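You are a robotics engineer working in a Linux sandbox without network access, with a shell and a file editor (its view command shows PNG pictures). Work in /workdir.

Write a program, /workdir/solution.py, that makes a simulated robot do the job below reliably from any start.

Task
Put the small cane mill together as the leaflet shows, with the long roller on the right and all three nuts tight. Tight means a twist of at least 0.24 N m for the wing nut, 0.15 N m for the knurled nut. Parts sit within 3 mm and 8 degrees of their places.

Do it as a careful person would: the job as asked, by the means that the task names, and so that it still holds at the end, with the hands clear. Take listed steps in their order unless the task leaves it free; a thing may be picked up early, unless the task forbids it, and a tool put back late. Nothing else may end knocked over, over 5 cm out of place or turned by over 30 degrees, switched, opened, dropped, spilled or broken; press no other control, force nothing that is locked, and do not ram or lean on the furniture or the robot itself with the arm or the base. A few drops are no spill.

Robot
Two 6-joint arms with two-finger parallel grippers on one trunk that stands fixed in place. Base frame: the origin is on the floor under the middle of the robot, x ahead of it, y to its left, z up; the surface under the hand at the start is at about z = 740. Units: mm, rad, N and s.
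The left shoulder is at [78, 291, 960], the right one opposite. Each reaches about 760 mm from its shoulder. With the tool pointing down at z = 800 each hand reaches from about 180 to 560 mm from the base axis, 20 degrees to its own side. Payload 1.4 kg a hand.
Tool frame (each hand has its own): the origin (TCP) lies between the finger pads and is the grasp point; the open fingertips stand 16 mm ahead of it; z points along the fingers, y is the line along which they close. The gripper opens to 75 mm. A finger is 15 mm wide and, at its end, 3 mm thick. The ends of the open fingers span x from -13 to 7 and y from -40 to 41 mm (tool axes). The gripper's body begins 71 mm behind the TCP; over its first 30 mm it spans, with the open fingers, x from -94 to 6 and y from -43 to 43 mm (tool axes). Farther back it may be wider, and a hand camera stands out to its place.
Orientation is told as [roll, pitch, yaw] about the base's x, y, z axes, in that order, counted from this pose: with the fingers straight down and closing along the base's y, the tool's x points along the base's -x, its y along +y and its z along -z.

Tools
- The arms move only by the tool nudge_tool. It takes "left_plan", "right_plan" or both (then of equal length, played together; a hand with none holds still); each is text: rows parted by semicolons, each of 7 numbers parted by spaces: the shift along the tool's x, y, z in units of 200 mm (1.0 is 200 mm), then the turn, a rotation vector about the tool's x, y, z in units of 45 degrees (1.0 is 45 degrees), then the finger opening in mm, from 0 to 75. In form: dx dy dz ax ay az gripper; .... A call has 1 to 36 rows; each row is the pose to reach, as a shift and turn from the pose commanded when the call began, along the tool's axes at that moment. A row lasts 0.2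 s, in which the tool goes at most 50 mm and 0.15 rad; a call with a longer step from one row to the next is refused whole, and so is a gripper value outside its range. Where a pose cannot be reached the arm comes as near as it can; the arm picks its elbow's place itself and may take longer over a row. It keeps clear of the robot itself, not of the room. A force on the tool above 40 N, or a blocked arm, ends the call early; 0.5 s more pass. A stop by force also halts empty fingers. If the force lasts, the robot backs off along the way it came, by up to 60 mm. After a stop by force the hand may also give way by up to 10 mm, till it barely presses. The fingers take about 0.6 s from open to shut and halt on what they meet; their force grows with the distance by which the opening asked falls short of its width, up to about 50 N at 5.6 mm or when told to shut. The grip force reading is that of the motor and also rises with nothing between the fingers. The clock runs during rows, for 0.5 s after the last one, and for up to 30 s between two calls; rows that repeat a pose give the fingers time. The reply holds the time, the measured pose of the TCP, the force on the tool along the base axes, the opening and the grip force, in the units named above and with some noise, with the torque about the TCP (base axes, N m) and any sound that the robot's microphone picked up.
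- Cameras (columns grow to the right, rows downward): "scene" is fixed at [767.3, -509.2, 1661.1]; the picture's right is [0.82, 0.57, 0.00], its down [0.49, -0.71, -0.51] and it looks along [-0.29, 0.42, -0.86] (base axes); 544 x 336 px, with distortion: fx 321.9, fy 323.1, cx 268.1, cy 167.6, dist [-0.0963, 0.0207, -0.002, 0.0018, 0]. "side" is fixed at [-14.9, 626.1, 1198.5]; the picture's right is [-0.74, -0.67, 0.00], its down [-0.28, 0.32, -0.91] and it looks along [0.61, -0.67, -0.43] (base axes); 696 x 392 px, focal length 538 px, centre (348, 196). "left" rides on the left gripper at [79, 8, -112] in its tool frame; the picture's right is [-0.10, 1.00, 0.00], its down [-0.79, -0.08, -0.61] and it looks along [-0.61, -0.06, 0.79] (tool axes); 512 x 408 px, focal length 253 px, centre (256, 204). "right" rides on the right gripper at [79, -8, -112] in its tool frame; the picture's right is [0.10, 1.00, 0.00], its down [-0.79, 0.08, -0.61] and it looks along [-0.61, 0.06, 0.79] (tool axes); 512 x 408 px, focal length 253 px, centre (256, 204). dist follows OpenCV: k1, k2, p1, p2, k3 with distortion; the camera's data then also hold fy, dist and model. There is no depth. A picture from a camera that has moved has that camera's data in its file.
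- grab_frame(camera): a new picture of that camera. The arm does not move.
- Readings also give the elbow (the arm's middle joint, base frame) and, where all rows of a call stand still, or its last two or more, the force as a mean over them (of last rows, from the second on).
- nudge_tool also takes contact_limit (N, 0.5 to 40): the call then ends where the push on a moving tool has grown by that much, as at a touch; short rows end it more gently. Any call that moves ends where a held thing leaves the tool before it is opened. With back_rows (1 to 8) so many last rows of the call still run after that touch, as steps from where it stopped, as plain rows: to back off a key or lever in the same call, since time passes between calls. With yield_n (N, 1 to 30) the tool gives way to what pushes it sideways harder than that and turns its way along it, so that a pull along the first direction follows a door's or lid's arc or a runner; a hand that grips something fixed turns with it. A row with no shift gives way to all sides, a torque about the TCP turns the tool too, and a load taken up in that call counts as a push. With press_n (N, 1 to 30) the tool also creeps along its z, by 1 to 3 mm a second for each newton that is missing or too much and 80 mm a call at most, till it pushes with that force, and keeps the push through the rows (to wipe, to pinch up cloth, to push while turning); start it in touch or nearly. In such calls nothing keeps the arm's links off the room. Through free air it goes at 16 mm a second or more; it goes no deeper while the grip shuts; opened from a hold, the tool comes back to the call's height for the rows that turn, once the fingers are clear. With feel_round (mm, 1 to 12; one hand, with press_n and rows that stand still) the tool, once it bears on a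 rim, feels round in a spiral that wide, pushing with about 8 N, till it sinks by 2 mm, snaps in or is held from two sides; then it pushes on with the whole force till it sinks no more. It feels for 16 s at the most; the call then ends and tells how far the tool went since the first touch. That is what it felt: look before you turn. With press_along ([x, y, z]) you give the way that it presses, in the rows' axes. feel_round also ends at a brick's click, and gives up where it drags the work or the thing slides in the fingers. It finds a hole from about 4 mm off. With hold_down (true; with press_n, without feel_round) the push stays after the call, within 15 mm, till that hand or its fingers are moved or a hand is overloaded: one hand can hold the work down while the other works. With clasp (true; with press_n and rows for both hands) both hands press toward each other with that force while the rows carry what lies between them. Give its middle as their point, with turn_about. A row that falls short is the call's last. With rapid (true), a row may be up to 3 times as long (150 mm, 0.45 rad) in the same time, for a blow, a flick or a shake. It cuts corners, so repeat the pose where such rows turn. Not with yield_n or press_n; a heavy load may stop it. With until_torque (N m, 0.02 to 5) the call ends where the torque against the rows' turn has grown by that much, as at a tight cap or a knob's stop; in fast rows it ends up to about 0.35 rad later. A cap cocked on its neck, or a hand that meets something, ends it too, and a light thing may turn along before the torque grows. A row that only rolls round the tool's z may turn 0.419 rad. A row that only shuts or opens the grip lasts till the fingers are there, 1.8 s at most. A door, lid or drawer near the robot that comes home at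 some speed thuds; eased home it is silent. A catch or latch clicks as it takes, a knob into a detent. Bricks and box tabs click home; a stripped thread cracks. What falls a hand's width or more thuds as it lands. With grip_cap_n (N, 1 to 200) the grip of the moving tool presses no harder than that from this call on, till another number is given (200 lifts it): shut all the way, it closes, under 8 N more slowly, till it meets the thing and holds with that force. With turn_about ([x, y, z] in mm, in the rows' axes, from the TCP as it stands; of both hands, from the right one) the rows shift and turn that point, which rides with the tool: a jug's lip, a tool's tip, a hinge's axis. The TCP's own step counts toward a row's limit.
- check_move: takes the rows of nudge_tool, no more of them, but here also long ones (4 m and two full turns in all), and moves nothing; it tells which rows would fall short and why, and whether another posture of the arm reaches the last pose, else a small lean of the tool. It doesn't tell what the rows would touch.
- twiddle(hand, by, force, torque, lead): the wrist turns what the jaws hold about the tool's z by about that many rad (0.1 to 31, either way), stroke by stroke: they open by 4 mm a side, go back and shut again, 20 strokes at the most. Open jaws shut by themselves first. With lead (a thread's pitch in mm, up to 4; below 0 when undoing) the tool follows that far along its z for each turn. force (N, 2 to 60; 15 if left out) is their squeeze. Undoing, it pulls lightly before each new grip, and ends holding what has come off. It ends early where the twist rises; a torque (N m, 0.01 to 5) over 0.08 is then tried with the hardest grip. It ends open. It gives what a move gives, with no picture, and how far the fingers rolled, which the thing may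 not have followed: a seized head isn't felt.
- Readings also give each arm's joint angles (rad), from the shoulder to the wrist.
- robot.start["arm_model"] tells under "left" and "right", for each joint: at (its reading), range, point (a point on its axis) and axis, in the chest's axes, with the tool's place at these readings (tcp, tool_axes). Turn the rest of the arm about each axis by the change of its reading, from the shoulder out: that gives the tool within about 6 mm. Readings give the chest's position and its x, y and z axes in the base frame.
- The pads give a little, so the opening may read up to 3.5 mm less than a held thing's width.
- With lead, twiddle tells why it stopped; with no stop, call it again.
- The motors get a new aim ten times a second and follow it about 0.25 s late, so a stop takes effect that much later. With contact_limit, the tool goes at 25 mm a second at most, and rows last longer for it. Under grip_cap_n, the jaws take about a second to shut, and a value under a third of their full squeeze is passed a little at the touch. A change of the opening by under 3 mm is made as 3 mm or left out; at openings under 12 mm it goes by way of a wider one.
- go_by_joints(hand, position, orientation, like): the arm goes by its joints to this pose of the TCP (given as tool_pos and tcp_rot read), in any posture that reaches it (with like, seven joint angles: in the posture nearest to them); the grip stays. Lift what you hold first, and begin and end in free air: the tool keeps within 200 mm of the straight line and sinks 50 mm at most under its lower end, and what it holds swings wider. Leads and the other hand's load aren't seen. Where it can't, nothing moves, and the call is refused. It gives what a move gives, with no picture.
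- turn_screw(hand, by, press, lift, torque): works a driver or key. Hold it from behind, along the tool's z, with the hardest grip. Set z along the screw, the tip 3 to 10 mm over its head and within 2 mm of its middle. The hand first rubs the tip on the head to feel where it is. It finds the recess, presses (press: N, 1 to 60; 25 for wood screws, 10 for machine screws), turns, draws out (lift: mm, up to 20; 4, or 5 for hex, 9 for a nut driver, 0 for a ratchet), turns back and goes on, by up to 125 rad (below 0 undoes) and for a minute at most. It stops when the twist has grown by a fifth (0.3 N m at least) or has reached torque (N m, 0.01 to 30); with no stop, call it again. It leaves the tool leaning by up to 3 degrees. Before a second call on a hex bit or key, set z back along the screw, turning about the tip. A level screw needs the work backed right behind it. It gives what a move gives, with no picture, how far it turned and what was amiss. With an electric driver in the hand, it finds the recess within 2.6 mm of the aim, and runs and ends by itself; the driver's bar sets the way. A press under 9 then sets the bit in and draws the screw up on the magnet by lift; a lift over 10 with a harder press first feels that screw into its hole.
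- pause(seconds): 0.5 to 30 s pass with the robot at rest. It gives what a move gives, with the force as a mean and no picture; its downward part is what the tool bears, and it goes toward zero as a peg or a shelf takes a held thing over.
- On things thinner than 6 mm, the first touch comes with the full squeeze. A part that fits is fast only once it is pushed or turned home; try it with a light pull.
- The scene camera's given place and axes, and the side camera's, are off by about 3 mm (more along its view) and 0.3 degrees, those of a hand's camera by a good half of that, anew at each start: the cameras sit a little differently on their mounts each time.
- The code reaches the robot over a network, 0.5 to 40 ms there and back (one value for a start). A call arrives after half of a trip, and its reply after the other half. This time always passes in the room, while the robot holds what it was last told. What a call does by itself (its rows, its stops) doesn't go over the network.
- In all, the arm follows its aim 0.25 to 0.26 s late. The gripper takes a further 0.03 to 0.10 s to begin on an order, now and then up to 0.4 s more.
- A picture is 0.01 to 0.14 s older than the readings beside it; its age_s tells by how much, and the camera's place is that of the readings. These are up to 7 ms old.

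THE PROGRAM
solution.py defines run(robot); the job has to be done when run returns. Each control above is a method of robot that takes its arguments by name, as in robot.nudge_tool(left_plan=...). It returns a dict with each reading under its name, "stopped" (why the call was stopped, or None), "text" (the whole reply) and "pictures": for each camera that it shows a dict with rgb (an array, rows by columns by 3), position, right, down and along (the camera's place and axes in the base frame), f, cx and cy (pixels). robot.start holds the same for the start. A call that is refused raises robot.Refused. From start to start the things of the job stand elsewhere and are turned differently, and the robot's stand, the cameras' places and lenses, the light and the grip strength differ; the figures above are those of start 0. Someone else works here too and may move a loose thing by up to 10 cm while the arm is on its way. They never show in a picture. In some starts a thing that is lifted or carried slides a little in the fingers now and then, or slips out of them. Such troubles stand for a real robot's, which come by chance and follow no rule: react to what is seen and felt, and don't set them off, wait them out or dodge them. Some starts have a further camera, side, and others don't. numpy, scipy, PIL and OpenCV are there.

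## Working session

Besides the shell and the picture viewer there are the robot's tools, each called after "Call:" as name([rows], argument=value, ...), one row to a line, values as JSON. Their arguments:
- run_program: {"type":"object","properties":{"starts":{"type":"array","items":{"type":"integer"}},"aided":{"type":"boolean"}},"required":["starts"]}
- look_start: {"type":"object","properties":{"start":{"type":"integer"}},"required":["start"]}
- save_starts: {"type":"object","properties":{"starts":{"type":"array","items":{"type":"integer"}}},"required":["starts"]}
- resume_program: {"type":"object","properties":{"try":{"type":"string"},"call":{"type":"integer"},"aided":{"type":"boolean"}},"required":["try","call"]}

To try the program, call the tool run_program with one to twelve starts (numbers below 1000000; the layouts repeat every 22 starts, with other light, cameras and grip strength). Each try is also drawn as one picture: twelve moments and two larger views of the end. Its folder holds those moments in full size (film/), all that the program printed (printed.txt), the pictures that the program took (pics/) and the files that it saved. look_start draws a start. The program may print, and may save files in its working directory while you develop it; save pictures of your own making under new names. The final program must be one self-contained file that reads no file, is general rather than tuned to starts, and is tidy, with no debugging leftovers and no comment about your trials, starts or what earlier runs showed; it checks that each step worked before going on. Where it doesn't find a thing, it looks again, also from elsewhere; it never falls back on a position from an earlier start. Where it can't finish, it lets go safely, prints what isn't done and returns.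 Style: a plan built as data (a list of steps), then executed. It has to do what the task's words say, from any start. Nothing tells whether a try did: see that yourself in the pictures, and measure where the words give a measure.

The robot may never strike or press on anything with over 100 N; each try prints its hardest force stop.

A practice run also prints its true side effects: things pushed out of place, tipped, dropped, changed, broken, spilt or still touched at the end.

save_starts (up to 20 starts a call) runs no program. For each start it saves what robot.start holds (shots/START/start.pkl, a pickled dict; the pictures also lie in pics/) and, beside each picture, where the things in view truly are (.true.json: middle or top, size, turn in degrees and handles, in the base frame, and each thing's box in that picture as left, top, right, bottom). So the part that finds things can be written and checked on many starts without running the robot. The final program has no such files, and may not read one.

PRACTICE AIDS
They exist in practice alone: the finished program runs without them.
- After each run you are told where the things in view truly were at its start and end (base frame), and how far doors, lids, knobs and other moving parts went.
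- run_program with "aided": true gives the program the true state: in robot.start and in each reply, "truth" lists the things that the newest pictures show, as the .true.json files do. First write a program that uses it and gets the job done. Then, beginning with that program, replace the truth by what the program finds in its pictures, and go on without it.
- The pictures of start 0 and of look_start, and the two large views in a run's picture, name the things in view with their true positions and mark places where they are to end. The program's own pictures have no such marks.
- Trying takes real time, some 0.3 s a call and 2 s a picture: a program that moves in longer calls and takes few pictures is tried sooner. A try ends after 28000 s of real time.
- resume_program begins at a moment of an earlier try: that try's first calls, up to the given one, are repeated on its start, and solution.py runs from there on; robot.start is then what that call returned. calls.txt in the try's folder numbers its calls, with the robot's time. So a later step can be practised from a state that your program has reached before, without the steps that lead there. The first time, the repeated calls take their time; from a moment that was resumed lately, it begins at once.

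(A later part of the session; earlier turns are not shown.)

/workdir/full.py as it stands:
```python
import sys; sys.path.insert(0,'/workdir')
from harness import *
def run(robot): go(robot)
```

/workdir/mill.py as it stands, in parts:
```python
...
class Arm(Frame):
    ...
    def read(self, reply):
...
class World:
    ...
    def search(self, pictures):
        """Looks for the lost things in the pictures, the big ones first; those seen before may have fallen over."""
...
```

Call:
run_program(starts=[50,51,52,53,54,55])

```text
start 50: the program ran to its end; ended at 2446 s after 1310 calls; force stops 0; side effects: none; picture: runs/069_start50/film.png
truly, at the start (base frame, mm): brass bush middle [442.0, -98.0, 750.0], turned -115.0 degrees; short roller middle [635.0, 142.0, 799.0], turned -94.0 degrees; mill gear middle [623.0, -323.0, 749.0], turned -75.0 degrees; brass bush middle [456.0, -15.0, 750.0], turned -76.0 degrees; long roller middle [630.0, 70.0, 811.0], turned -94.0 degrees; mill gear middle [660.0, -454.0, 749.0], turned -91.0 degrees; bridge plate middle [480.0, 123.0, 757.0], turned -95.0 degrees; mill crank middle [542.0, -381.0, 770.0], turned -80.0 degrees; drain strainer middle [561.0, 141.0, 755.0], turned -100.0 degrees; wing nut middle [393.0, -267.0, 750.0], turned -41.0 degrees; wing nut middle [481.0, -361.0, 750.0], turned 21.0 degrees; knurled nut middle [412.0, -384.0, 747.0], turned -58.0 degrees; bridge rest middle [480.0, 123.0, 746.0], turned -95.0 degrees
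truly, at the end (base frame, mm): brass bush middle [535.0, -175.0, 791.0], turned -138.0 degrees; short roller middle [535.0, -126.0, 838.0], turned -101.0 degrees; mill gear middle [535.0, -126.0, 879.0], turned -3.0 degrees; brass bush middle [534.0, -126.0, 791.0], turned -61.0 degrees; long roller middle [535.0, -175.0, 851.0], turned -166.0 degrees; mill gear middle [535.0, -175.0, 879.0], turned -76.0 degrees; bridge plate middle [534.0, -150.0, 863.0], turned -90.0 degrees; mill crank middle [584.0, -161.0, 919.0], turned 16.0 degrees; drain strainer middle [475.0, -150.0, 795.0], turned -124.0 degrees; wing nut middle [535.0, -235.0, 879.0], turned 20.0 degrees; wing nut middle [535.0, -65.0, 879.0], turned -9.0 degrees; knurled nut middle [535.0, -175.0, 910.0], turned -32.0 degrees; bridge rest middle [480.0, 123.0, 746.0], turned -95.0 degrees
find the mill and its parts
put the strainer into the spout
press in the left bush
see that the left bush is home
press in the right bush
  the bush does not go in
press in the right bush
see that the right bush is home
stand the short roller on the left
see that the short roller is upright
stand the long roller on the right
see that the long roller is upright
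see that the short roller is still upright
lay the bridge plate on
put the left wing nut on
tighten the left wing nut
put the right wing nut on
tighten the right wing nut
put the left gear on
put the right gear on
put the crank on
put the knurled nut on
hold the crank and tighten the knurled nut
turn the crank as the leaflet shows it
see that every part is still in its seat
take the hands away
The mill is put together.

start 51: the program ran to its end; ended at 2009 s after 983 calls; force stops 0; side effects: none; picture: runs/069_start51/film.png
truly, at the start (base frame, mm): brass bush middle [544.0, 131.0, 750.0], turned -57.0 degrees; short roller middle [629.0, 204.0, 799.0], turned -75.0 degrees; mill gear middle [641.0, -182.0, 749.0], turned -60.0 degrees; brass bush middle [479.0, 209.0, 750.0], turned -91.0 degrees; long roller middle [647.0, 135.0, 811.0], turned -75.0 degrees; mill gear middle [639.0, -360.0, 749.0], turned -75.0 degrees; bridge plate middle [370.0, 81.0, 757.0], turned -106.0 degrees; mill crank middle [412.0, -293.0, 770.0], turned -92.0 degrees; drain strainer middle [484.0, 157.0, 755.0], turned -107.0 degrees; wing nut middle [344.0, -105.0, 750.0], turned -52.0 degrees; wing nut middle [416.0, -184.0, 750.0], turned -2.0 degrees; knurled nut middle [572.0, -264.0, 747.0], turned -68.0 degrees; bridge rest middle [370.0, 81.0, 746.0], turned -106.0 degrees
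truly, at the end (base frame, mm): brass bush middle [534.0, -74.0, 791.0], turned -89.0 degrees; short roller middle [535.0, -26.0, 838.0], turned -106.0 degrees; mill gear middle [534.0, -74.0, 879.0], turned -74.0 degrees; brass bush middle [535.0, -26.0, 791.0], turned -61.0 degrees; long roller middle [535.0, -74.0, 850.0], turned -164.0 degrees; mill gear middle [536.0, -26.0, 880.0], turned -8.0 degrees; bridge plate middle [535.0, -50.0, 863.0], turned -90.0 degrees; mill crank middle [584.0, -60.0, 919.0], turned 16.0 degrees; drain strainer middle [476.0, -50.0, 795.0], turned -113.0 degrees; wing nut middle [535.0, 35.0, 879.0], turned -9.0 degrees; wing nut middle [535.0, -135.0, 879.0], turned 15.0 degrees; knurled nut middle [535.0, -74.0, 910.0], turned -87.0 degrees; bridge rest middle [370.0, 81.0, 746.0], turned -106.0 degrees
find the mill and its parts
put the strainer into the spout
press in the left bush
see that the left bush is home
press in the right bush
see that the right bush is home
stand the short roller on the left
see that the short roller is upright
stand the long roller on the right
see that the long roller is upright
see that the short roller is still upright
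lay the bridge plate on
put the left wing nut on
tighten the left wing nut
put the right wing nut on
tighten the right wing nut
put the left gear on
put the right gear on
put the crank on
put the knurled nut on
hold the crank and tighten the knurled nut
turn the crank as the leaflet shows it
see that every part is still in its seat
take the hands away
The mill is put together.

start 52: the program ran to its end; ended at 2204 s after 1083 calls; force stops 0; side effects: none; picture: runs/069_start52/film.png
truly, at the start (base frame, mm): brass bush middle [424.0, -8.0, 750.0], turned -123.0 degrees; short roller middle [627.0, 150.0, 799.0], turned -56.0 degrees; mill gear middle [679.0, -143.0, 749.0], turned -56.0 degrees; brass bush middle [522.0, 146.0, 750.0], turned -82.0 degrees; long roller middle [667.0, 90.0, 811.0], turned -56.0 degrees; mill gear middle [640.0, -309.0, 749.0], turned -112.0 degrees; bridge plate middle [432.0, 165.0, 757.0], turned -112.0 degrees; mill crank middle [572.0, -299.0, 770.0], turned -95.0 degrees; drain strainer middle [529.0, 251.0, 755.0], turned -121.0 degrees; wing nut middle [395.0, -119.0, 750.0], turned -8.0 degrees; wing nut middle [512.0, -343.0, 750.0], turned 0.0 degrees; knurled nut middle [412.0, -352.0, 747.0], turned -106.0 degrees; bridge rest middle [432.0, 165.0, 746.0], turned -112.0 degrees
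truly, at the end (base frame, mm): brass bush middle [535.0, -26.0, 791.0], turned -67.0 degrees; short roller middle [536.0, -26.0, 838.0], turned -14.0 degrees; mill gear middle [534.0, -75.0, 879.0], turned -79.0 degrees; brass bush middle [535.0, -74.0, 791.0], turned -107.0 degrees; long roller middle [534.0, -75.0, 851.0], turned -78.0 degrees; mill gear middle [536.0, -26.0, 880.0], turned -6.0 degrees; bridge plate middle [535.0, -50.0, 863.0], turned -90.0 degrees; mill crank middle [584.0, -61.0, 919.0], turned 15.0 degrees; drain strainer middle [475.0, -50.0, 795.0], turned -156.0 degrees; wing nut middle [535.0, 35.0, 879.0], turned -11.0 degrees; wing nut middle [535.0, -135.0, 879.0], turned 16.0 degrees; knurled nut middle [535.0, -75.0, 910.0], turned 174.0 degrees; bridge rest middle [432.0, 165.0, 746.0], turned -112.0 degrees
find the mill and its parts
put the strainer into the spout
press in the left bush
  the bush is not where it was
press in the left bush
see that the left bush is home
press in the right bush
see that the right bush is home
stand the short roller on the left
see that the short roller is upright
stand the long roller on the right
see that the long roller is upright
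see that the short roller is still upright
lay the bridge plate on
put the left wing nut on
tighten the left wing nut
put the right wing nut on
tighten the right wing nut
put the left gear on
put the right gear on
put the crank on
put the knurled nut on
hold the crank and tighten the knurled nut
turn the crank as the leaflet shows it
see that every part is still in its seat
take the hands away
The mill is put together.

start 53: the program ran to its end; ended at 2402 s after 1239 calls; force stops 0; side effects: none; picture: runs/069_start53/film.png
truly, at the start (base frame, mm): brass bush middle [501.0, 166.0, 750.0], turned -113.0 degrees; short roller middle [626.0, 132.0, 799.0], turned -68.0 degrees; mill gear middle [641.0, -236.0, 749.0], turned -83.0 degrees; brass bush middle [550.0, 197.0, 750.0], turned -105.0 degrees; long roller middle [653.0, 65.0, 811.0], turned -68.0 degrees; mill gear middle [654.0, -357.0, 749.0], turned -84.0 degrees; bridge plate middle [370.0, 147.0, 757.0], turned -73.0 degrees; mill crank middle [558.0, -250.0, 770.0], turned -108.0 degrees; drain strainer middle [449.0, 283.0, 755.0], turned -96.0 degrees; wing nut middle [433.0, -151.0, 750.0], turned -46.0 degrees; wing nut middle [475.0, -275.0, 750.0], turned 9.0 degrees; knurled nut middle [410.0, -251.0, 747.0], turned -89.0 degrees; bridge rest middle [370.0, 147.0, 746.0], turned -73.0 degrees
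truly, at the end (base frame, mm): brass bush middle [535.0, -74.0, 791.0], turned -141.0 degrees; short roller middle [536.0, -26.0, 838.0], turned -105.0 degrees; mill gear middle [534.0, -74.0, 879.0], turned -75.0 degrees; brass bush middle [535.0, -26.0, 791.0], turned -79.0 degrees; long roller middle [535.0, -74.0, 850.0], turned -76.0 degrees; mill gear middle [536.0, -26.0, 880.0], turned -7.0 degrees; bridge plate middle [535.0, -50.0, 863.0], turned -90.0 degrees; mill crank middle [584.0, -60.0, 919.0], turned 16.0 degrees; drain strainer middle [476.0, -50.0, 795.0], turned -137.0 degrees; wing nut middle [535.0, 35.0, 879.0], turned -19.0 degrees; wing nut middle [535.0, -135.0, 879.0], turned 15.0 degrees; knurled nut middle [535.0, -74.0, 910.0], turned -87.0 degrees; bridge rest middle [370.0, 147.0, 746.0], turned -73.0 degrees
find the mill and its parts
put the strainer into the spout
press in the left bush
see that the left bush is home
press in the right bush
see that the right bush is home
stand the short roller on the left
see that the short roller is upright
stand the long roller on the right
see that the long roller is upright
see that the short roller is still upright
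lay the bridge plate on
put the left wing nut on
tighten the left wing nut
put the right wing nut on
tighten the right wing nut
put the left gear on
  the gear is not where it was
put the left gear on
put the right gear on
put the crank on
  the crank does not go in
  the right arm was stopped: stopped in row 6 (right hand): the held thing left the tool; the commanded pose is now the measured one
put the crank on
put the knurled nut on
hold the crank and tighten the knurled nut
turn the crank as the leaflet shows it
see that every part is still in its seat
take the hands away
The mill is put together.

start 54: the program ran to its end; ended at 2207 s after 1157 calls; force stops 0; side effects: none; picture: runs/069_start54/film.png
truly, at the start (base frame, mm): brass bush middle [463.0, 134.0, 750.0], turned -80.0 degrees; short roller middle [673.0, 154.0, 799.0], turned -112.0 degrees; mill gear middle [642.0, -208.0, 749.0], turned -59.0 degrees; brass bush middle [523.0, 170.0, 750.0], turned -95.0 degrees; long roller middle [646.0, 87.0, 811.0], turned -112.0 degrees; mill gear middle [611.0, -348.0, 749.0], turned -59.0 degrees; bridge plate middle [382.0, 93.0, 757.0], turned -85.0 degrees; mill crank middle [527.0, -312.0, 770.0], turned -84.0 degrees; drain strainer middle [466.0, 204.0, 755.0], turned -64.0 degrees; wing nut middle [427.0, -128.0, 750.0], turned 12.0 degrees; wing nut middle [427.0, -261.0, 750.0], turned -19.0 degrees; knurled nut middle [445.0, -367.0, 747.0], turned -106.0 degrees; bridge rest middle [382.0, 93.0, 746.0], turned -85.0 degrees
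truly, at the end (base frame, mm): brass bush middle [535.0, -27.0, 791.0], turned -84.0 degrees; short roller middle [535.0, -27.0, 838.0], turned -98.0 degrees; mill gear middle [535.0, -27.0, 879.0], turned -1.0 degrees; brass bush middle [534.0, -74.0, 791.0], turned -120.0 degrees; long roller middle [534.0, -74.0, 851.0], turned -171.0 degrees; mill gear middle [535.0, -73.0, 879.0], turned -78.0 degrees; bridge plate middle [534.0, -51.0, 863.0], turned -90.0 degrees; mill crank middle [584.0, -59.0, 919.0], turned 17.0 degrees; drain strainer middle [477.0, -51.0, 795.0], turned -93.0 degrees; wing nut middle [535.0, 35.0, 879.0], turned -12.0 degrees; wing nut middle [535.0, -135.0, 879.0], turned 15.0 degrees; knurled nut middle [534.0, -74.0, 910.0], turned -88.0 degrees; bridge rest middle [382.0, 93.0, 746.0], turned -85.0 degrees
find the mill and its parts
put the strainer into the spout
press in the left bush
see that the left bush is home
press in the right bush
see that the right bush is home
stand the short roller on the left
see that the short roller is upright
stand the long roller on the right
see that the long roller is upright
see that the short roller is still upright
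lay the bridge plate on
put the left wing nut on
tighten the left wing nut
put the right wing nut on
tighten the right wing nut
put the left gear on
put the right gear on
put the crank on
put the knurled nut on
hold the crank and tighten the knurled nut
turn the crank as the leaflet shows it
see that every part is still in its seat
take the hands away
The mill is put together.

start 55: the program ran to its end; ended at 2193 s after 1091 calls; force stops 0; side effects: none; picture: runs/069_start55/film.png
truly, at the start (base frame, mm): brass bush middle [521.0, 132.0, 750.0], turned -102.0 degrees; short roller middle [621.0, 151.0, 799.0], turned -64.0 degrees; mill gear middle [643.0, -142.0, 749.0], turned -77.0 degrees; brass bush middle [513.0, 203.0, 750.0], turned -87.0 degrees; long roller middle [652.0, 86.0, 811.0], turned -64.0 degrees; mill gear middle [617.0, -282.0, 749.0], turned -89.0 degrees; bridge plate middle [439.0, 195.0, 757.0], turned -80.0 degrees; mill crank middle [525.0, -280.0, 770.0], turned -92.0 degrees; drain strainer middle [518.0, 283.0, 755.0], turned -83.0 degrees; wing nut middle [377.0, -159.0, 750.0], turned -40.0 degrees; wing nut middle [452.0, -311.0, 750.0], turned 1.0 degrees; knurled nut middle [377.0, -297.0, 747.0], turned -89.0 degrees; bridge rest middle [439.0, 195.0, 746.0], turned -80.0 degrees; drilled block middle [637.0, 118.0, 751.0], turned -64.0 degrees
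truly, at the end (base frame, mm): brass bush middle [535.0, -26.0, 791.0], turned -114.0 degrees; short roller middle [535.0, -26.0, 838.0], turned -103.0 degrees; mill gear middle [534.0, -75.0, 879.0], turned -166.0 degrees; brass bush middle [535.0, -74.0, 791.0], turned -114.0 degrees; long roller middle [534.0, -74.0, 851.0], turned -76.0 degrees; mill gear middle [535.0, -26.0, 879.0], turned -5.0 degrees; bridge plate middle [534.0, -50.0, 863.0], turned -90.0 degrees; mill crank middle [583.0, -59.0, 919.0], turned 17.0 degrees; drain strainer middle [476.0, -50.0, 795.0], turned -125.0 degrees; wing nut middle [535.0, 35.0, 879.0], turned -10.0 degrees; wing nut middle [535.0, -135.0, 879.0], turned 16.0 degrees; knurled nut middle [534.0, -74.0, 910.0], turned -177.0 degrees; bridge rest middle [439.0, 195.0, 746.0], turned -80.0 degrees
find the mill and its parts
put the strainer into the spout
press in the left bush
see that the left bush is home
press in the right bush
see that the right bush is home
stand the short roller on the left
see that the short roller is upright
stand the long roller on the right
see that the long roller is upright
see that the short roller is still upright
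lay the bridge plate on
put the left wing nut on
tighten the left wing nut
put the right wing nut on
tighten the right wing nut
put the left gear on
put the right gear on
put the crank on
put the knurled nut on
hold the crank and tighten the knurled nut
turn the crank as the leaflet shows it
see that every part is still in its seat
take the hands away
The mill is put together.
```

View /workdir/runs/069_start53/film.png

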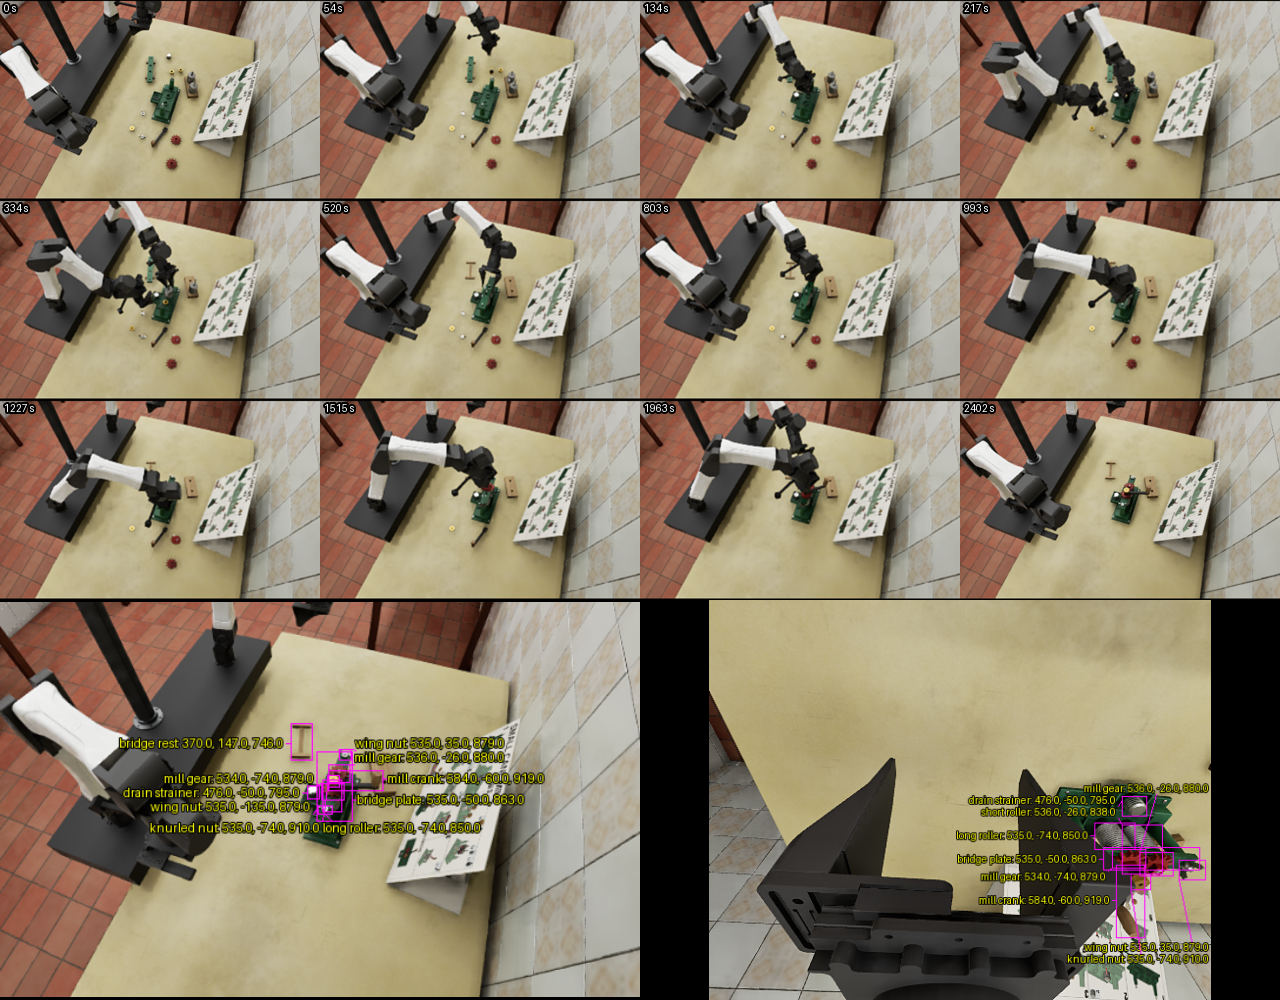

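```bash
cd /workdir; ls runs/069_start53 | head; ls runs/069_start53/pics | wc -l; grep -n "held thing\|stopped" runs/069_start53/calls.txt | cut -c1-200 | head; sed -n '1,3p' runs/069_start53/calls.txt | cut -c1-250
```

```text
calls.txt
film
film.png
pics
printed.txt
solution.py
680
1 1.2 s go_by_joints
2 2.0 s go_by_joints
3 2.4 s check_move
```

```bash
cd /workdir && ls runs/069_start53/pics | sed -n '1,4p;500,503p'; cat runs/069_start53/pics/$(ls runs/069_start53/pics | sed -n 501p) | head -c 600; echo; python3 - <<'EOF'
k=0
rows=[l.split() for l in open('/workdir/runs/069_start53/calls.txt')]
print([ (r[0],r[1]) for r in rows if r[3]=='go_by_joints' and 1500<float(r[1])<2000])
print(len([r for r in rows if r[3]=='grab_frame']))
print([(i,r[0],r[1]) for i,r in enumerate(r for r in rows if r[3]=='grab_frame') if 1540<float(r[1])<1900])
EOF
```

```text
000_left.json
000_left.png
000_right.json
000_right.png
760_right.png
762_right.json
762_right.png
764_right.json
{"position": [515.1, -379.0, 804.4], "right": [-0.1851, 0.9798, -0.075], "down": [0.2051, 0.1132, 0.9722], "along": [0.9611, 0.1646, -0.222], "f": 253.1, "cx": 256.0, "cy": 204.0, "age_s": 0.023}
[('796', '1567.2'), ('962', '1803.6'), ('967', '1816.3'), ('968', '1817.0'), ('972', '1825.5'), ('1030', '1918.4'), ('1069', '1978.1')]
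336
[(207, '779', '1545.7'), (208, '780', '1545.9'), (209, '788', '1555.9'), (210, '789', '1556.2'), (211, '792', '1560.4'), (212, '793', '1560.6'), (213, '799', '1573.2'), (214, '802', '1576.1'), (215, '805', '1581.5'), (216, '807', '1584.6'), (217, '809', '1587.6'), (218, '811', '1590.7'), (219, '813', '1593.8'), (220, '815', '1595.0'), (221, '817', '1598.1'), (222, '820', '1602.5'), (223, '825', '1613.3'), (224, '828', '1620.6'), (225, '831', '1623.4'), (226, '834', '1628.1'), (227, '836', '1629.4'), (228, '838', '1632.5'), (229, '842', '1643.5'), (230, '846', '1652.5'), (231, '847', '1652.7'), (232, '850', '1658.9'), (233, '851', '1659.1'), (234, '857', '1666.3'), (235, '858', '1666.5'), (236, '862', '1670.2'), (237, '863', '1670.4'), (238, '867', '1676.4'), (239, '868', '1676.6'), (240, '872', '1685.9'), (241, '873', '1686.1'), (242, '876', '1692.5'), (243, '877', '1692.7'), (244, '883', '1699.8'), (245, '884', '1700.0'), (246, '888', '1703.9'), (247, '889', '1704.1'), (248, '892', '1708.1'), (249, '893', '1708.3'), (250, '896', '1714.6'), (251, '897', '1714.8'), (252, '903', '1730.6'), (253, '904', '1730.7'), (254, '907', '1737.0'), (255, '908', '1737.1'), (256, '914', '1744.8'), (257, '915', '1745.0'), (258, '919', '1748.9'), (259, '920', '1749.1'), (260, '923', '1753.4'), (261, '924', '1753.5'), (262, '929', '1766.0'), (263, '930', '1766.2'), (264, '932', '1769.5'), (265, '933', '1769.6'), (266, '935', '1772.9'), (267, '936', '1773.1'), (268, '938', '1776.3'), (269, '939', '1776.5'), (270, '941', '1779.8'), (271, '942', '1780.0'), (272, '948', '1787.1'), (273, '949', '1787.3'), (274, '953', '1791.2'), (275, '954', '1791.4'), (276, '957', '1795.4'), (277, '958', '1795.6'), (278, '975', '1828.1'), (279, '978', '1833.0'), (280, '981', '1837.8'), (281, '984', '1842.8'),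 (282, '987', '1851.8'), (283, '990', '1854.5'), (284, '993', '1859.1'), (285, '995', '1862.2'), (286, '997', '1863.4'), (287, '999', '1866.5'), (288, '1003', '1877.6'), (289, '1007', '1886.6'), (290, '1008', '1886.8'), (291, '1010', '1890.1'), (292, '1011', '1890.3'), (293, '1015', '1899.8')]
```

```bash
cd /workdir && cat > sheet.py <<'EOF'
import sys,glob,cv2,numpy as np
d=sys.argv[1]; ns=[int(a) for a in sys.argv[2:]]
ims=[]
for n in ns:
    f=glob.glob(f'/workdir/runs/{d}/pics/{n:03d}_*.png')[0]; im=cv2.imread(f)
    im=(255*(im/255)**0.75).astype(np.uint8)
    cv2.putText(im,f.split('/')[-1][:-4],(4,18),0,0.6,(0,255,255),2); ims.append(im)
while len(ims)%3: ims.append(ims[0]*0)
cv2.imwrite('/workdir/v/a.png',np.vstack([np.hstack(ims[i:i+3]) for i in range(0,len(ims),3)]))
EOF
python3 sheet.py 069_start53 838 857 858 867 868 914 915 957 958; sed -n '955,976p' runs/069_start53/calls.txt | tr '\n' ';'
```

```text
955 1792.5 s nudge_tool;956 1795.4 s nudge_tool;957 1795.4 s grab_frame;958 1795.6 s grab_frame;959 1797.3 s nudge_tool;960 1797.6 s check_move;961 1802.9 s nudge_tool;962 1803.6 s go_by_joints;963 1804.5 s nudge_tool;964 1805.6 s check_move;965 1813.3 s nudge_tool;966 1815.6 s nudge_tool;967 1816.3 s go_by_joints;968 1817.0 s go_by_joints;969 1818.7 s nudge_tool;970 1819.4 s check_move;971 1824.8 s nudge_tool;972 1825.5 s go_by_joints;973 1825.8 s check_move;974 1828.1 s nudge_tool;975 1828.1 s grab_frame;976 1829.1 s check_move;Traceback (most recent call last):
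  File "/workdir/sheet.py", line 5, in <module>
    f=glob.glob(f'/workdir/runs/{d}/pics/{n:03d}_*.png')[0]; im=cv2.imread(f)
      ~~~~~~~~~~~~~~~~~~~~~~~~~~~~~~~~~~~~~~~~~~~~~~~~~~^^^
IndexError: list index out of range
```

View /workdir/v/a.png

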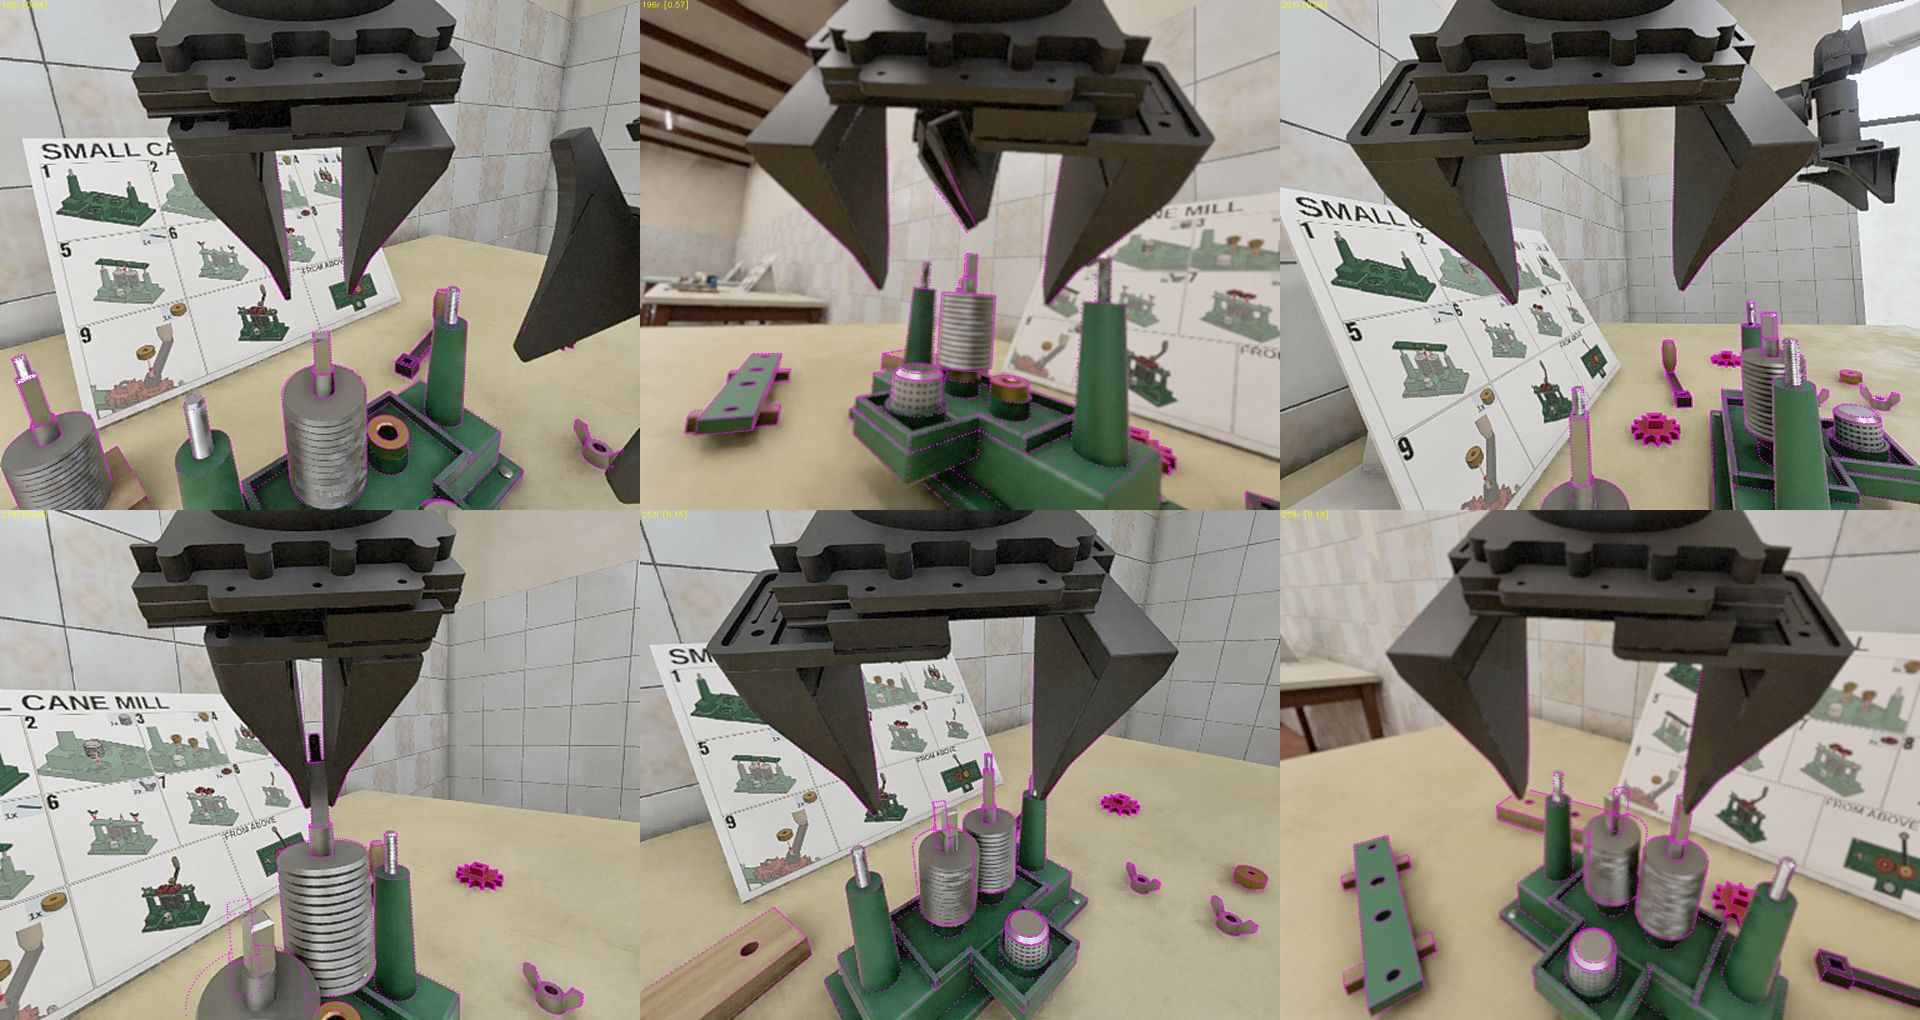

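```bash
cd /workdir && python3 - <<'EOF'
import glob,os
f=sorted((int(os.path.basename(p).split('_')[0]),os.path.basename(p)) for p in glob.glob('/workdir/runs/069_start53/pics/*.png'))
print(len(f),f[:6],f[-3:])
EOF
cat > sheet.py <<'EOF'
import sys,glob,os,cv2,numpy as np
d=sys.argv[1]; ns=[int(a) for a in sys.argv[2:]]
calls=[int(l.split()[0]) for l in open(f'/workdir/runs/{d}/calls.txt') if 'grab_frame' in l]
fs=sorted((int(os.path.basename(p).split('_')[0]),p) for p in glob.glob(f'/workdir/runs/{d}/pics/*.png'))
fs=dict(zip(calls,[p for n,p in fs if n]))
ims=[]
for n in ns:
    n=min(fs,key=lambda c:abs(c-n)); im=cv2.imread(fs[n])
    im=(255*(im/255)**0.75).astype(np.uint8)
    cv2.putText(im,'#%d '%n+fs[n].split('_')[-1][:-4],(4,18),0,0.6,(0,255,255),2); ims.append(im)
while len(ims)%3: ims.append(ims[0]*0)
cv2.imwrite('/workdir/v/a.png',np.vstack([np.hstack(ims[i:i+3]) for i in range(0,len(ims),3)]))
EOF
python3 sheet.py 069_start53 838 857 858 867 868 914 915 957 958
```

```text
340 [(0, '000_left.png'), (0, '000_right.png'), (0, '000_scene.png'), (0, '000_side.png'), (6, '006_right.png'), (9, '009_right.png')] [(1298, '1298_right.png'), (1305, '1305_left.png'), (1306, '1306_left.png')]
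```

View /workdir/v/a.png

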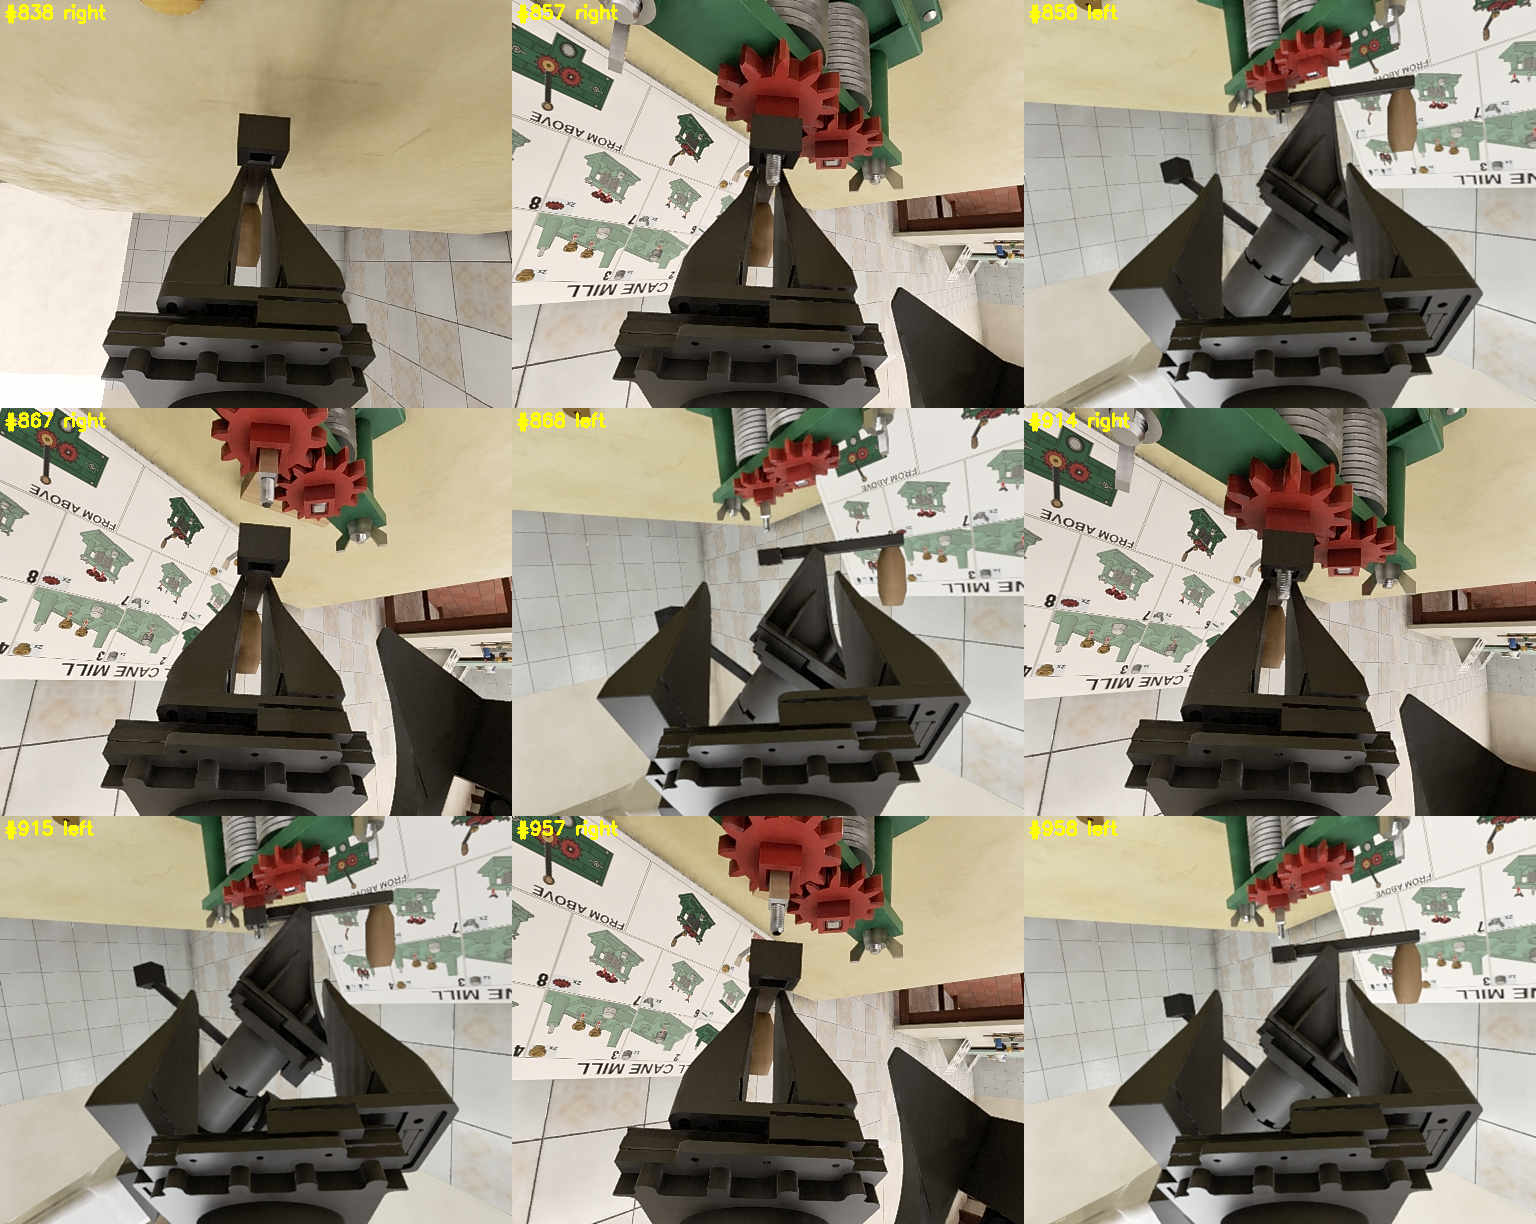

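```bash
cd /workdir && cp full.py solution.py
```

```text
(no output)
```

Call:
run_program(starts=[50,53])

```text
start 50: the program ran to its end; ended at 2239 s after 1174 calls; force stops 0; side effects: none; picture: runs/070_start50/film.png
truly, at the start (base frame, mm): brass bush middle [442.0, -98.0, 750.0], turned -115.0 degrees; short roller middle [635.0, 142.0, 799.0], turned -94.0 degrees; mill gear middle [623.0, -323.0, 749.0], turned -75.0 degrees; brass bush middle [456.0, -15.0, 750.0], turned -76.0 degrees; long roller middle [630.0, 70.0, 811.0], turned -94.0 degrees; mill gear middle [660.0, -454.0, 749.0], turned -91.0 degrees; bridge plate middle [480.0, 123.0, 757.0], turned -95.0 degrees; mill crank middle [542.0, -381.0, 770.0], turned -80.0 degrees; drain strainer middle [561.0, 141.0, 755.0], turned -100.0 degrees; wing nut middle [393.0, -267.0, 750.0], turned -41.0 degrees; wing nut middle [481.0, -361.0, 750.0], turned 21.0 degrees; knurled nut middle [412.0, -384.0, 747.0], turned -58.0 degrees; bridge rest middle [480.0, 123.0, 746.0], turned -95.0 degrees
truly, at the end (base frame, mm): brass bush middle [535.0, -174.0, 791.0], turned -122.0 degrees; short roller middle [535.0, -126.0, 838.0], turned -102.0 degrees; mill gear middle [535.0, -126.0, 879.0], turned -94.0 degrees; brass bush middle [535.0, -126.0, 791.0], turned -52.0 degrees; long roller middle [535.0, -175.0, 851.0], turned -165.0 degrees; mill gear middle [535.0, -174.0, 879.0], turned -75.0 degrees; bridge plate middle [534.0, -151.0, 863.0], turned -90.0 degrees; mill crank middle [584.0, -161.0, 919.0], turned 16.0 degrees; drain strainer middle [475.0, -150.0, 795.0], turned -129.0 degrees; wing nut middle [535.0, -235.0, 879.0], turned 20.0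 degrees; wing nut middle [535.0, -65.0, 879.0], turned -17.0 degrees; knurled nut middle [535.0, -175.0, 910.0], turned -33.0 degrees; bridge rest middle [480.0, 123.0, 746.0], turned -95.0 degrees
11 > 12 #410 622s; 15 > 16 #753 1452s;   the right arm was stopped: stopped in row 11 (right hand): the held thing left the tool; the commanded pose is now the measured one
16 > 16 #775 1486s; 19 > 20 #997 1841s; 23 > 24 #1174 2239s; 
real 2677 s, waited 2525, cpu 155

start 53: the program ran to its end; ended at 2195 s after 1118 calls; force stops 0; side effects: none; picture: runs/070_start53/film.png
truly, at the start (base frame, mm): brass bush middle [501.0, 166.0, 750.0], turned -113.0 degrees; short roller middle [626.0, 132.0, 799.0], turned -68.0 degrees; mill gear middle [641.0, -236.0, 749.0], turned -83.0 degrees; brass bush middle [550.0, 197.0, 750.0], turned -105.0 degrees; long roller middle [653.0, 65.0, 811.0], turned -68.0 degrees; mill gear middle [654.0, -357.0, 749.0], turned -84.0 degrees; bridge plate middle [370.0, 147.0, 757.0], turned -73.0 degrees; mill crank middle [558.0, -250.0, 770.0], turned -108.0 degrees; drain strainer middle [449.0, 283.0, 755.0], turned -96.0 degrees; wing nut middle [433.0, -151.0, 750.0], turned -46.0 degrees; wing nut middle [475.0, -275.0, 750.0], turned 9.0 degrees; knurled nut middle [410.0, -251.0, 747.0], turned -89.0 degrees; bridge rest middle [370.0, 147.0, 746.0], turned -73.0 degrees
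truly, at the end (base frame, mm): brass bush middle [535.0, -75.0, 791.0], turned -140.0 degrees; short roller middle [535.0, -26.0, 838.0], turned -101.0 degrees; mill gear middle [535.0, -26.0, 879.0], turned -4.0 degrees; brass bush middle [535.0, -26.0, 791.0], turned -74.0 degrees; long roller middle [534.0, -75.0, 850.0], turned -78.0 degrees; mill gear middle [535.0, -75.0, 879.0], turned -79.0 degrees; bridge plate middle [535.0, -50.0, 863.0], turned -90.0 degrees; mill crank middle [584.0, -61.0, 919.0], turned 16.0 degrees; drain strainer middle [476.0, -50.0, 795.0], turned -139.0 degrees; wing nut middle [535.0, 35.0, 879.0], turned -20.0 degrees; wing nut middle [535.0, -135.0, 879.0], turned 17.0 degrees; knurled nut middle [534.0, -75.0, 910.0], turned -148.0 degrees; bridge rest middle [371.0, 146.0, 746.0], turned -72.0 degrees
  the strainer is not where it was
1 > 1 #31 44s;   the left arm was stopped: stopped in row 7 (left hand): the held thing left the tool; the commanded pose is now the measured one
11 > 11 #289 466s; 11 > 12 #350 562s; 15 > 16 #727 1431s; 19 > 20 #941 1775s; 23 > 24 #1118 2195s; 
real 2610 s, waited 2466, cpu 147
```

```bash
cd /workdir && cat > acc.py <<'EOF'
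import sys,glob,re
kind=sys.argv[1]
for f in sorted(glob.glob('/workdir/runs/06[26]_start*/log.txt')+glob.glob('/workdir/runs/07*_start*/log.txt')):
    L=open(f).read().split('\n'); out=[]
    for i,l in enumerate(L):
        if ' press ' in l and '=====' not in l and i+2<len(L) and kind in L[i+1] and 'look' in L[i+1]:
            j=i+2 if 'look' in L[i+2] and kind in L[i+2] else i+1
            m=re.search(r'\[([^\]]*)\] lean ([\d.]+)',L[j])
            out.append('%s F%s (%s) l%s'%(l.split()[0],l.split()[4][:-2],' '.join(m.group(1).split()),m.group(2)))
    print(f.split('/')[3][1:],' | '.join(out))
EOF
python3 acc.py crank; python3 acc.py bush
```

```text
62_start40 #1688 F5 (0.8 -23.1 149.1) l0.1
62_start41 #1043 F5 (-0.1 -24.4 150.) l0.9
62_start42 #761 F5 (1.7 -23.7 149.6) l0.8
62_start43 #778 F5 (0.5 -23.9 149.6) l0.1
66_start44 #806 F5 (0.3 -23.8 149.8) l1.1
66_start45 #836 F5 (-0.3 -24.2 149.7) l0.6
66_start46 #809 F5 (0.3 -23.6 149.4) l0.2
66_start47 #908 F5 (0.6 -23.6 149.6) l0.2
66_start48 #799 F5 (0.4 -24.1 149.4) l0.3
66_start49 
70_start50 #948 F5 (0.4 -23.9 149.4) l0.6
70_start53 #887 F5 (0.8 -23.5 149.5) l0.6
62_start40 #95 F30 (-1.9 24.9 41.) l1.3 | #137 F30 (-0.5 -23.4 40.3) l0.3
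62_start41 #98 F30 (0.1 24. 40.3) l0.4 | #145 F30 (-0.1 -23.6 40.4) l0.1
62_start42 #92 F30 (-0.6 24. 40.3) l0.4 | #131 F30 (-0.5 -24.2 40.3) l0.1
62_start43 #105 F30 (-1. 23.4 40.5) l0.4 | #147 F30 (0.1 -24.6 40.) l0.7
66_start44 #109 F30 (-0.7 23.5 40.4) l0.3 | #156 F30 (-0.5 -23.8 40.5) l0.0
66_start45 #122 F30 (1. 24. 42.1) l0.9 | #128 F36 (-0.4 24.4 40.1) l0.5 | #171 F30 (-0.6 -24. 40.3) l0.3
66_start46 #117 F30 (-0.7 23.6 40.4) l0.4 | #159 F30 (-0.7 -23.2 40.4) l0.1
66_start47 #99 F30 (-0.6 24. 40.4) l0.5 | #243 F30 (-0.5 -24. 40.4) l0.3
66_start48 #110 F30 (-0.4 23.4 40.5) l0.1 | #159 F30 (-0.3 -23.6 40.4) l0.2
66_start49 #105 F30 (-0.5 23.6 40.5) l0.4 | #148 F30 (-0.8 -23.5 40.5) l0.1
70_start50 #107 F30 (-0.6 24. 40.5) l0.5 | #190 F30 (-0.5 -24.2 46.5) l1.2 | #196 F36 (-0.4 -24.3 46.4) l1.4
70_start53 #125 F30 (-0.5 24.1 40.3) l0.2 | #178 F30 (-0.7 -23.3 40.5) l0.1
```

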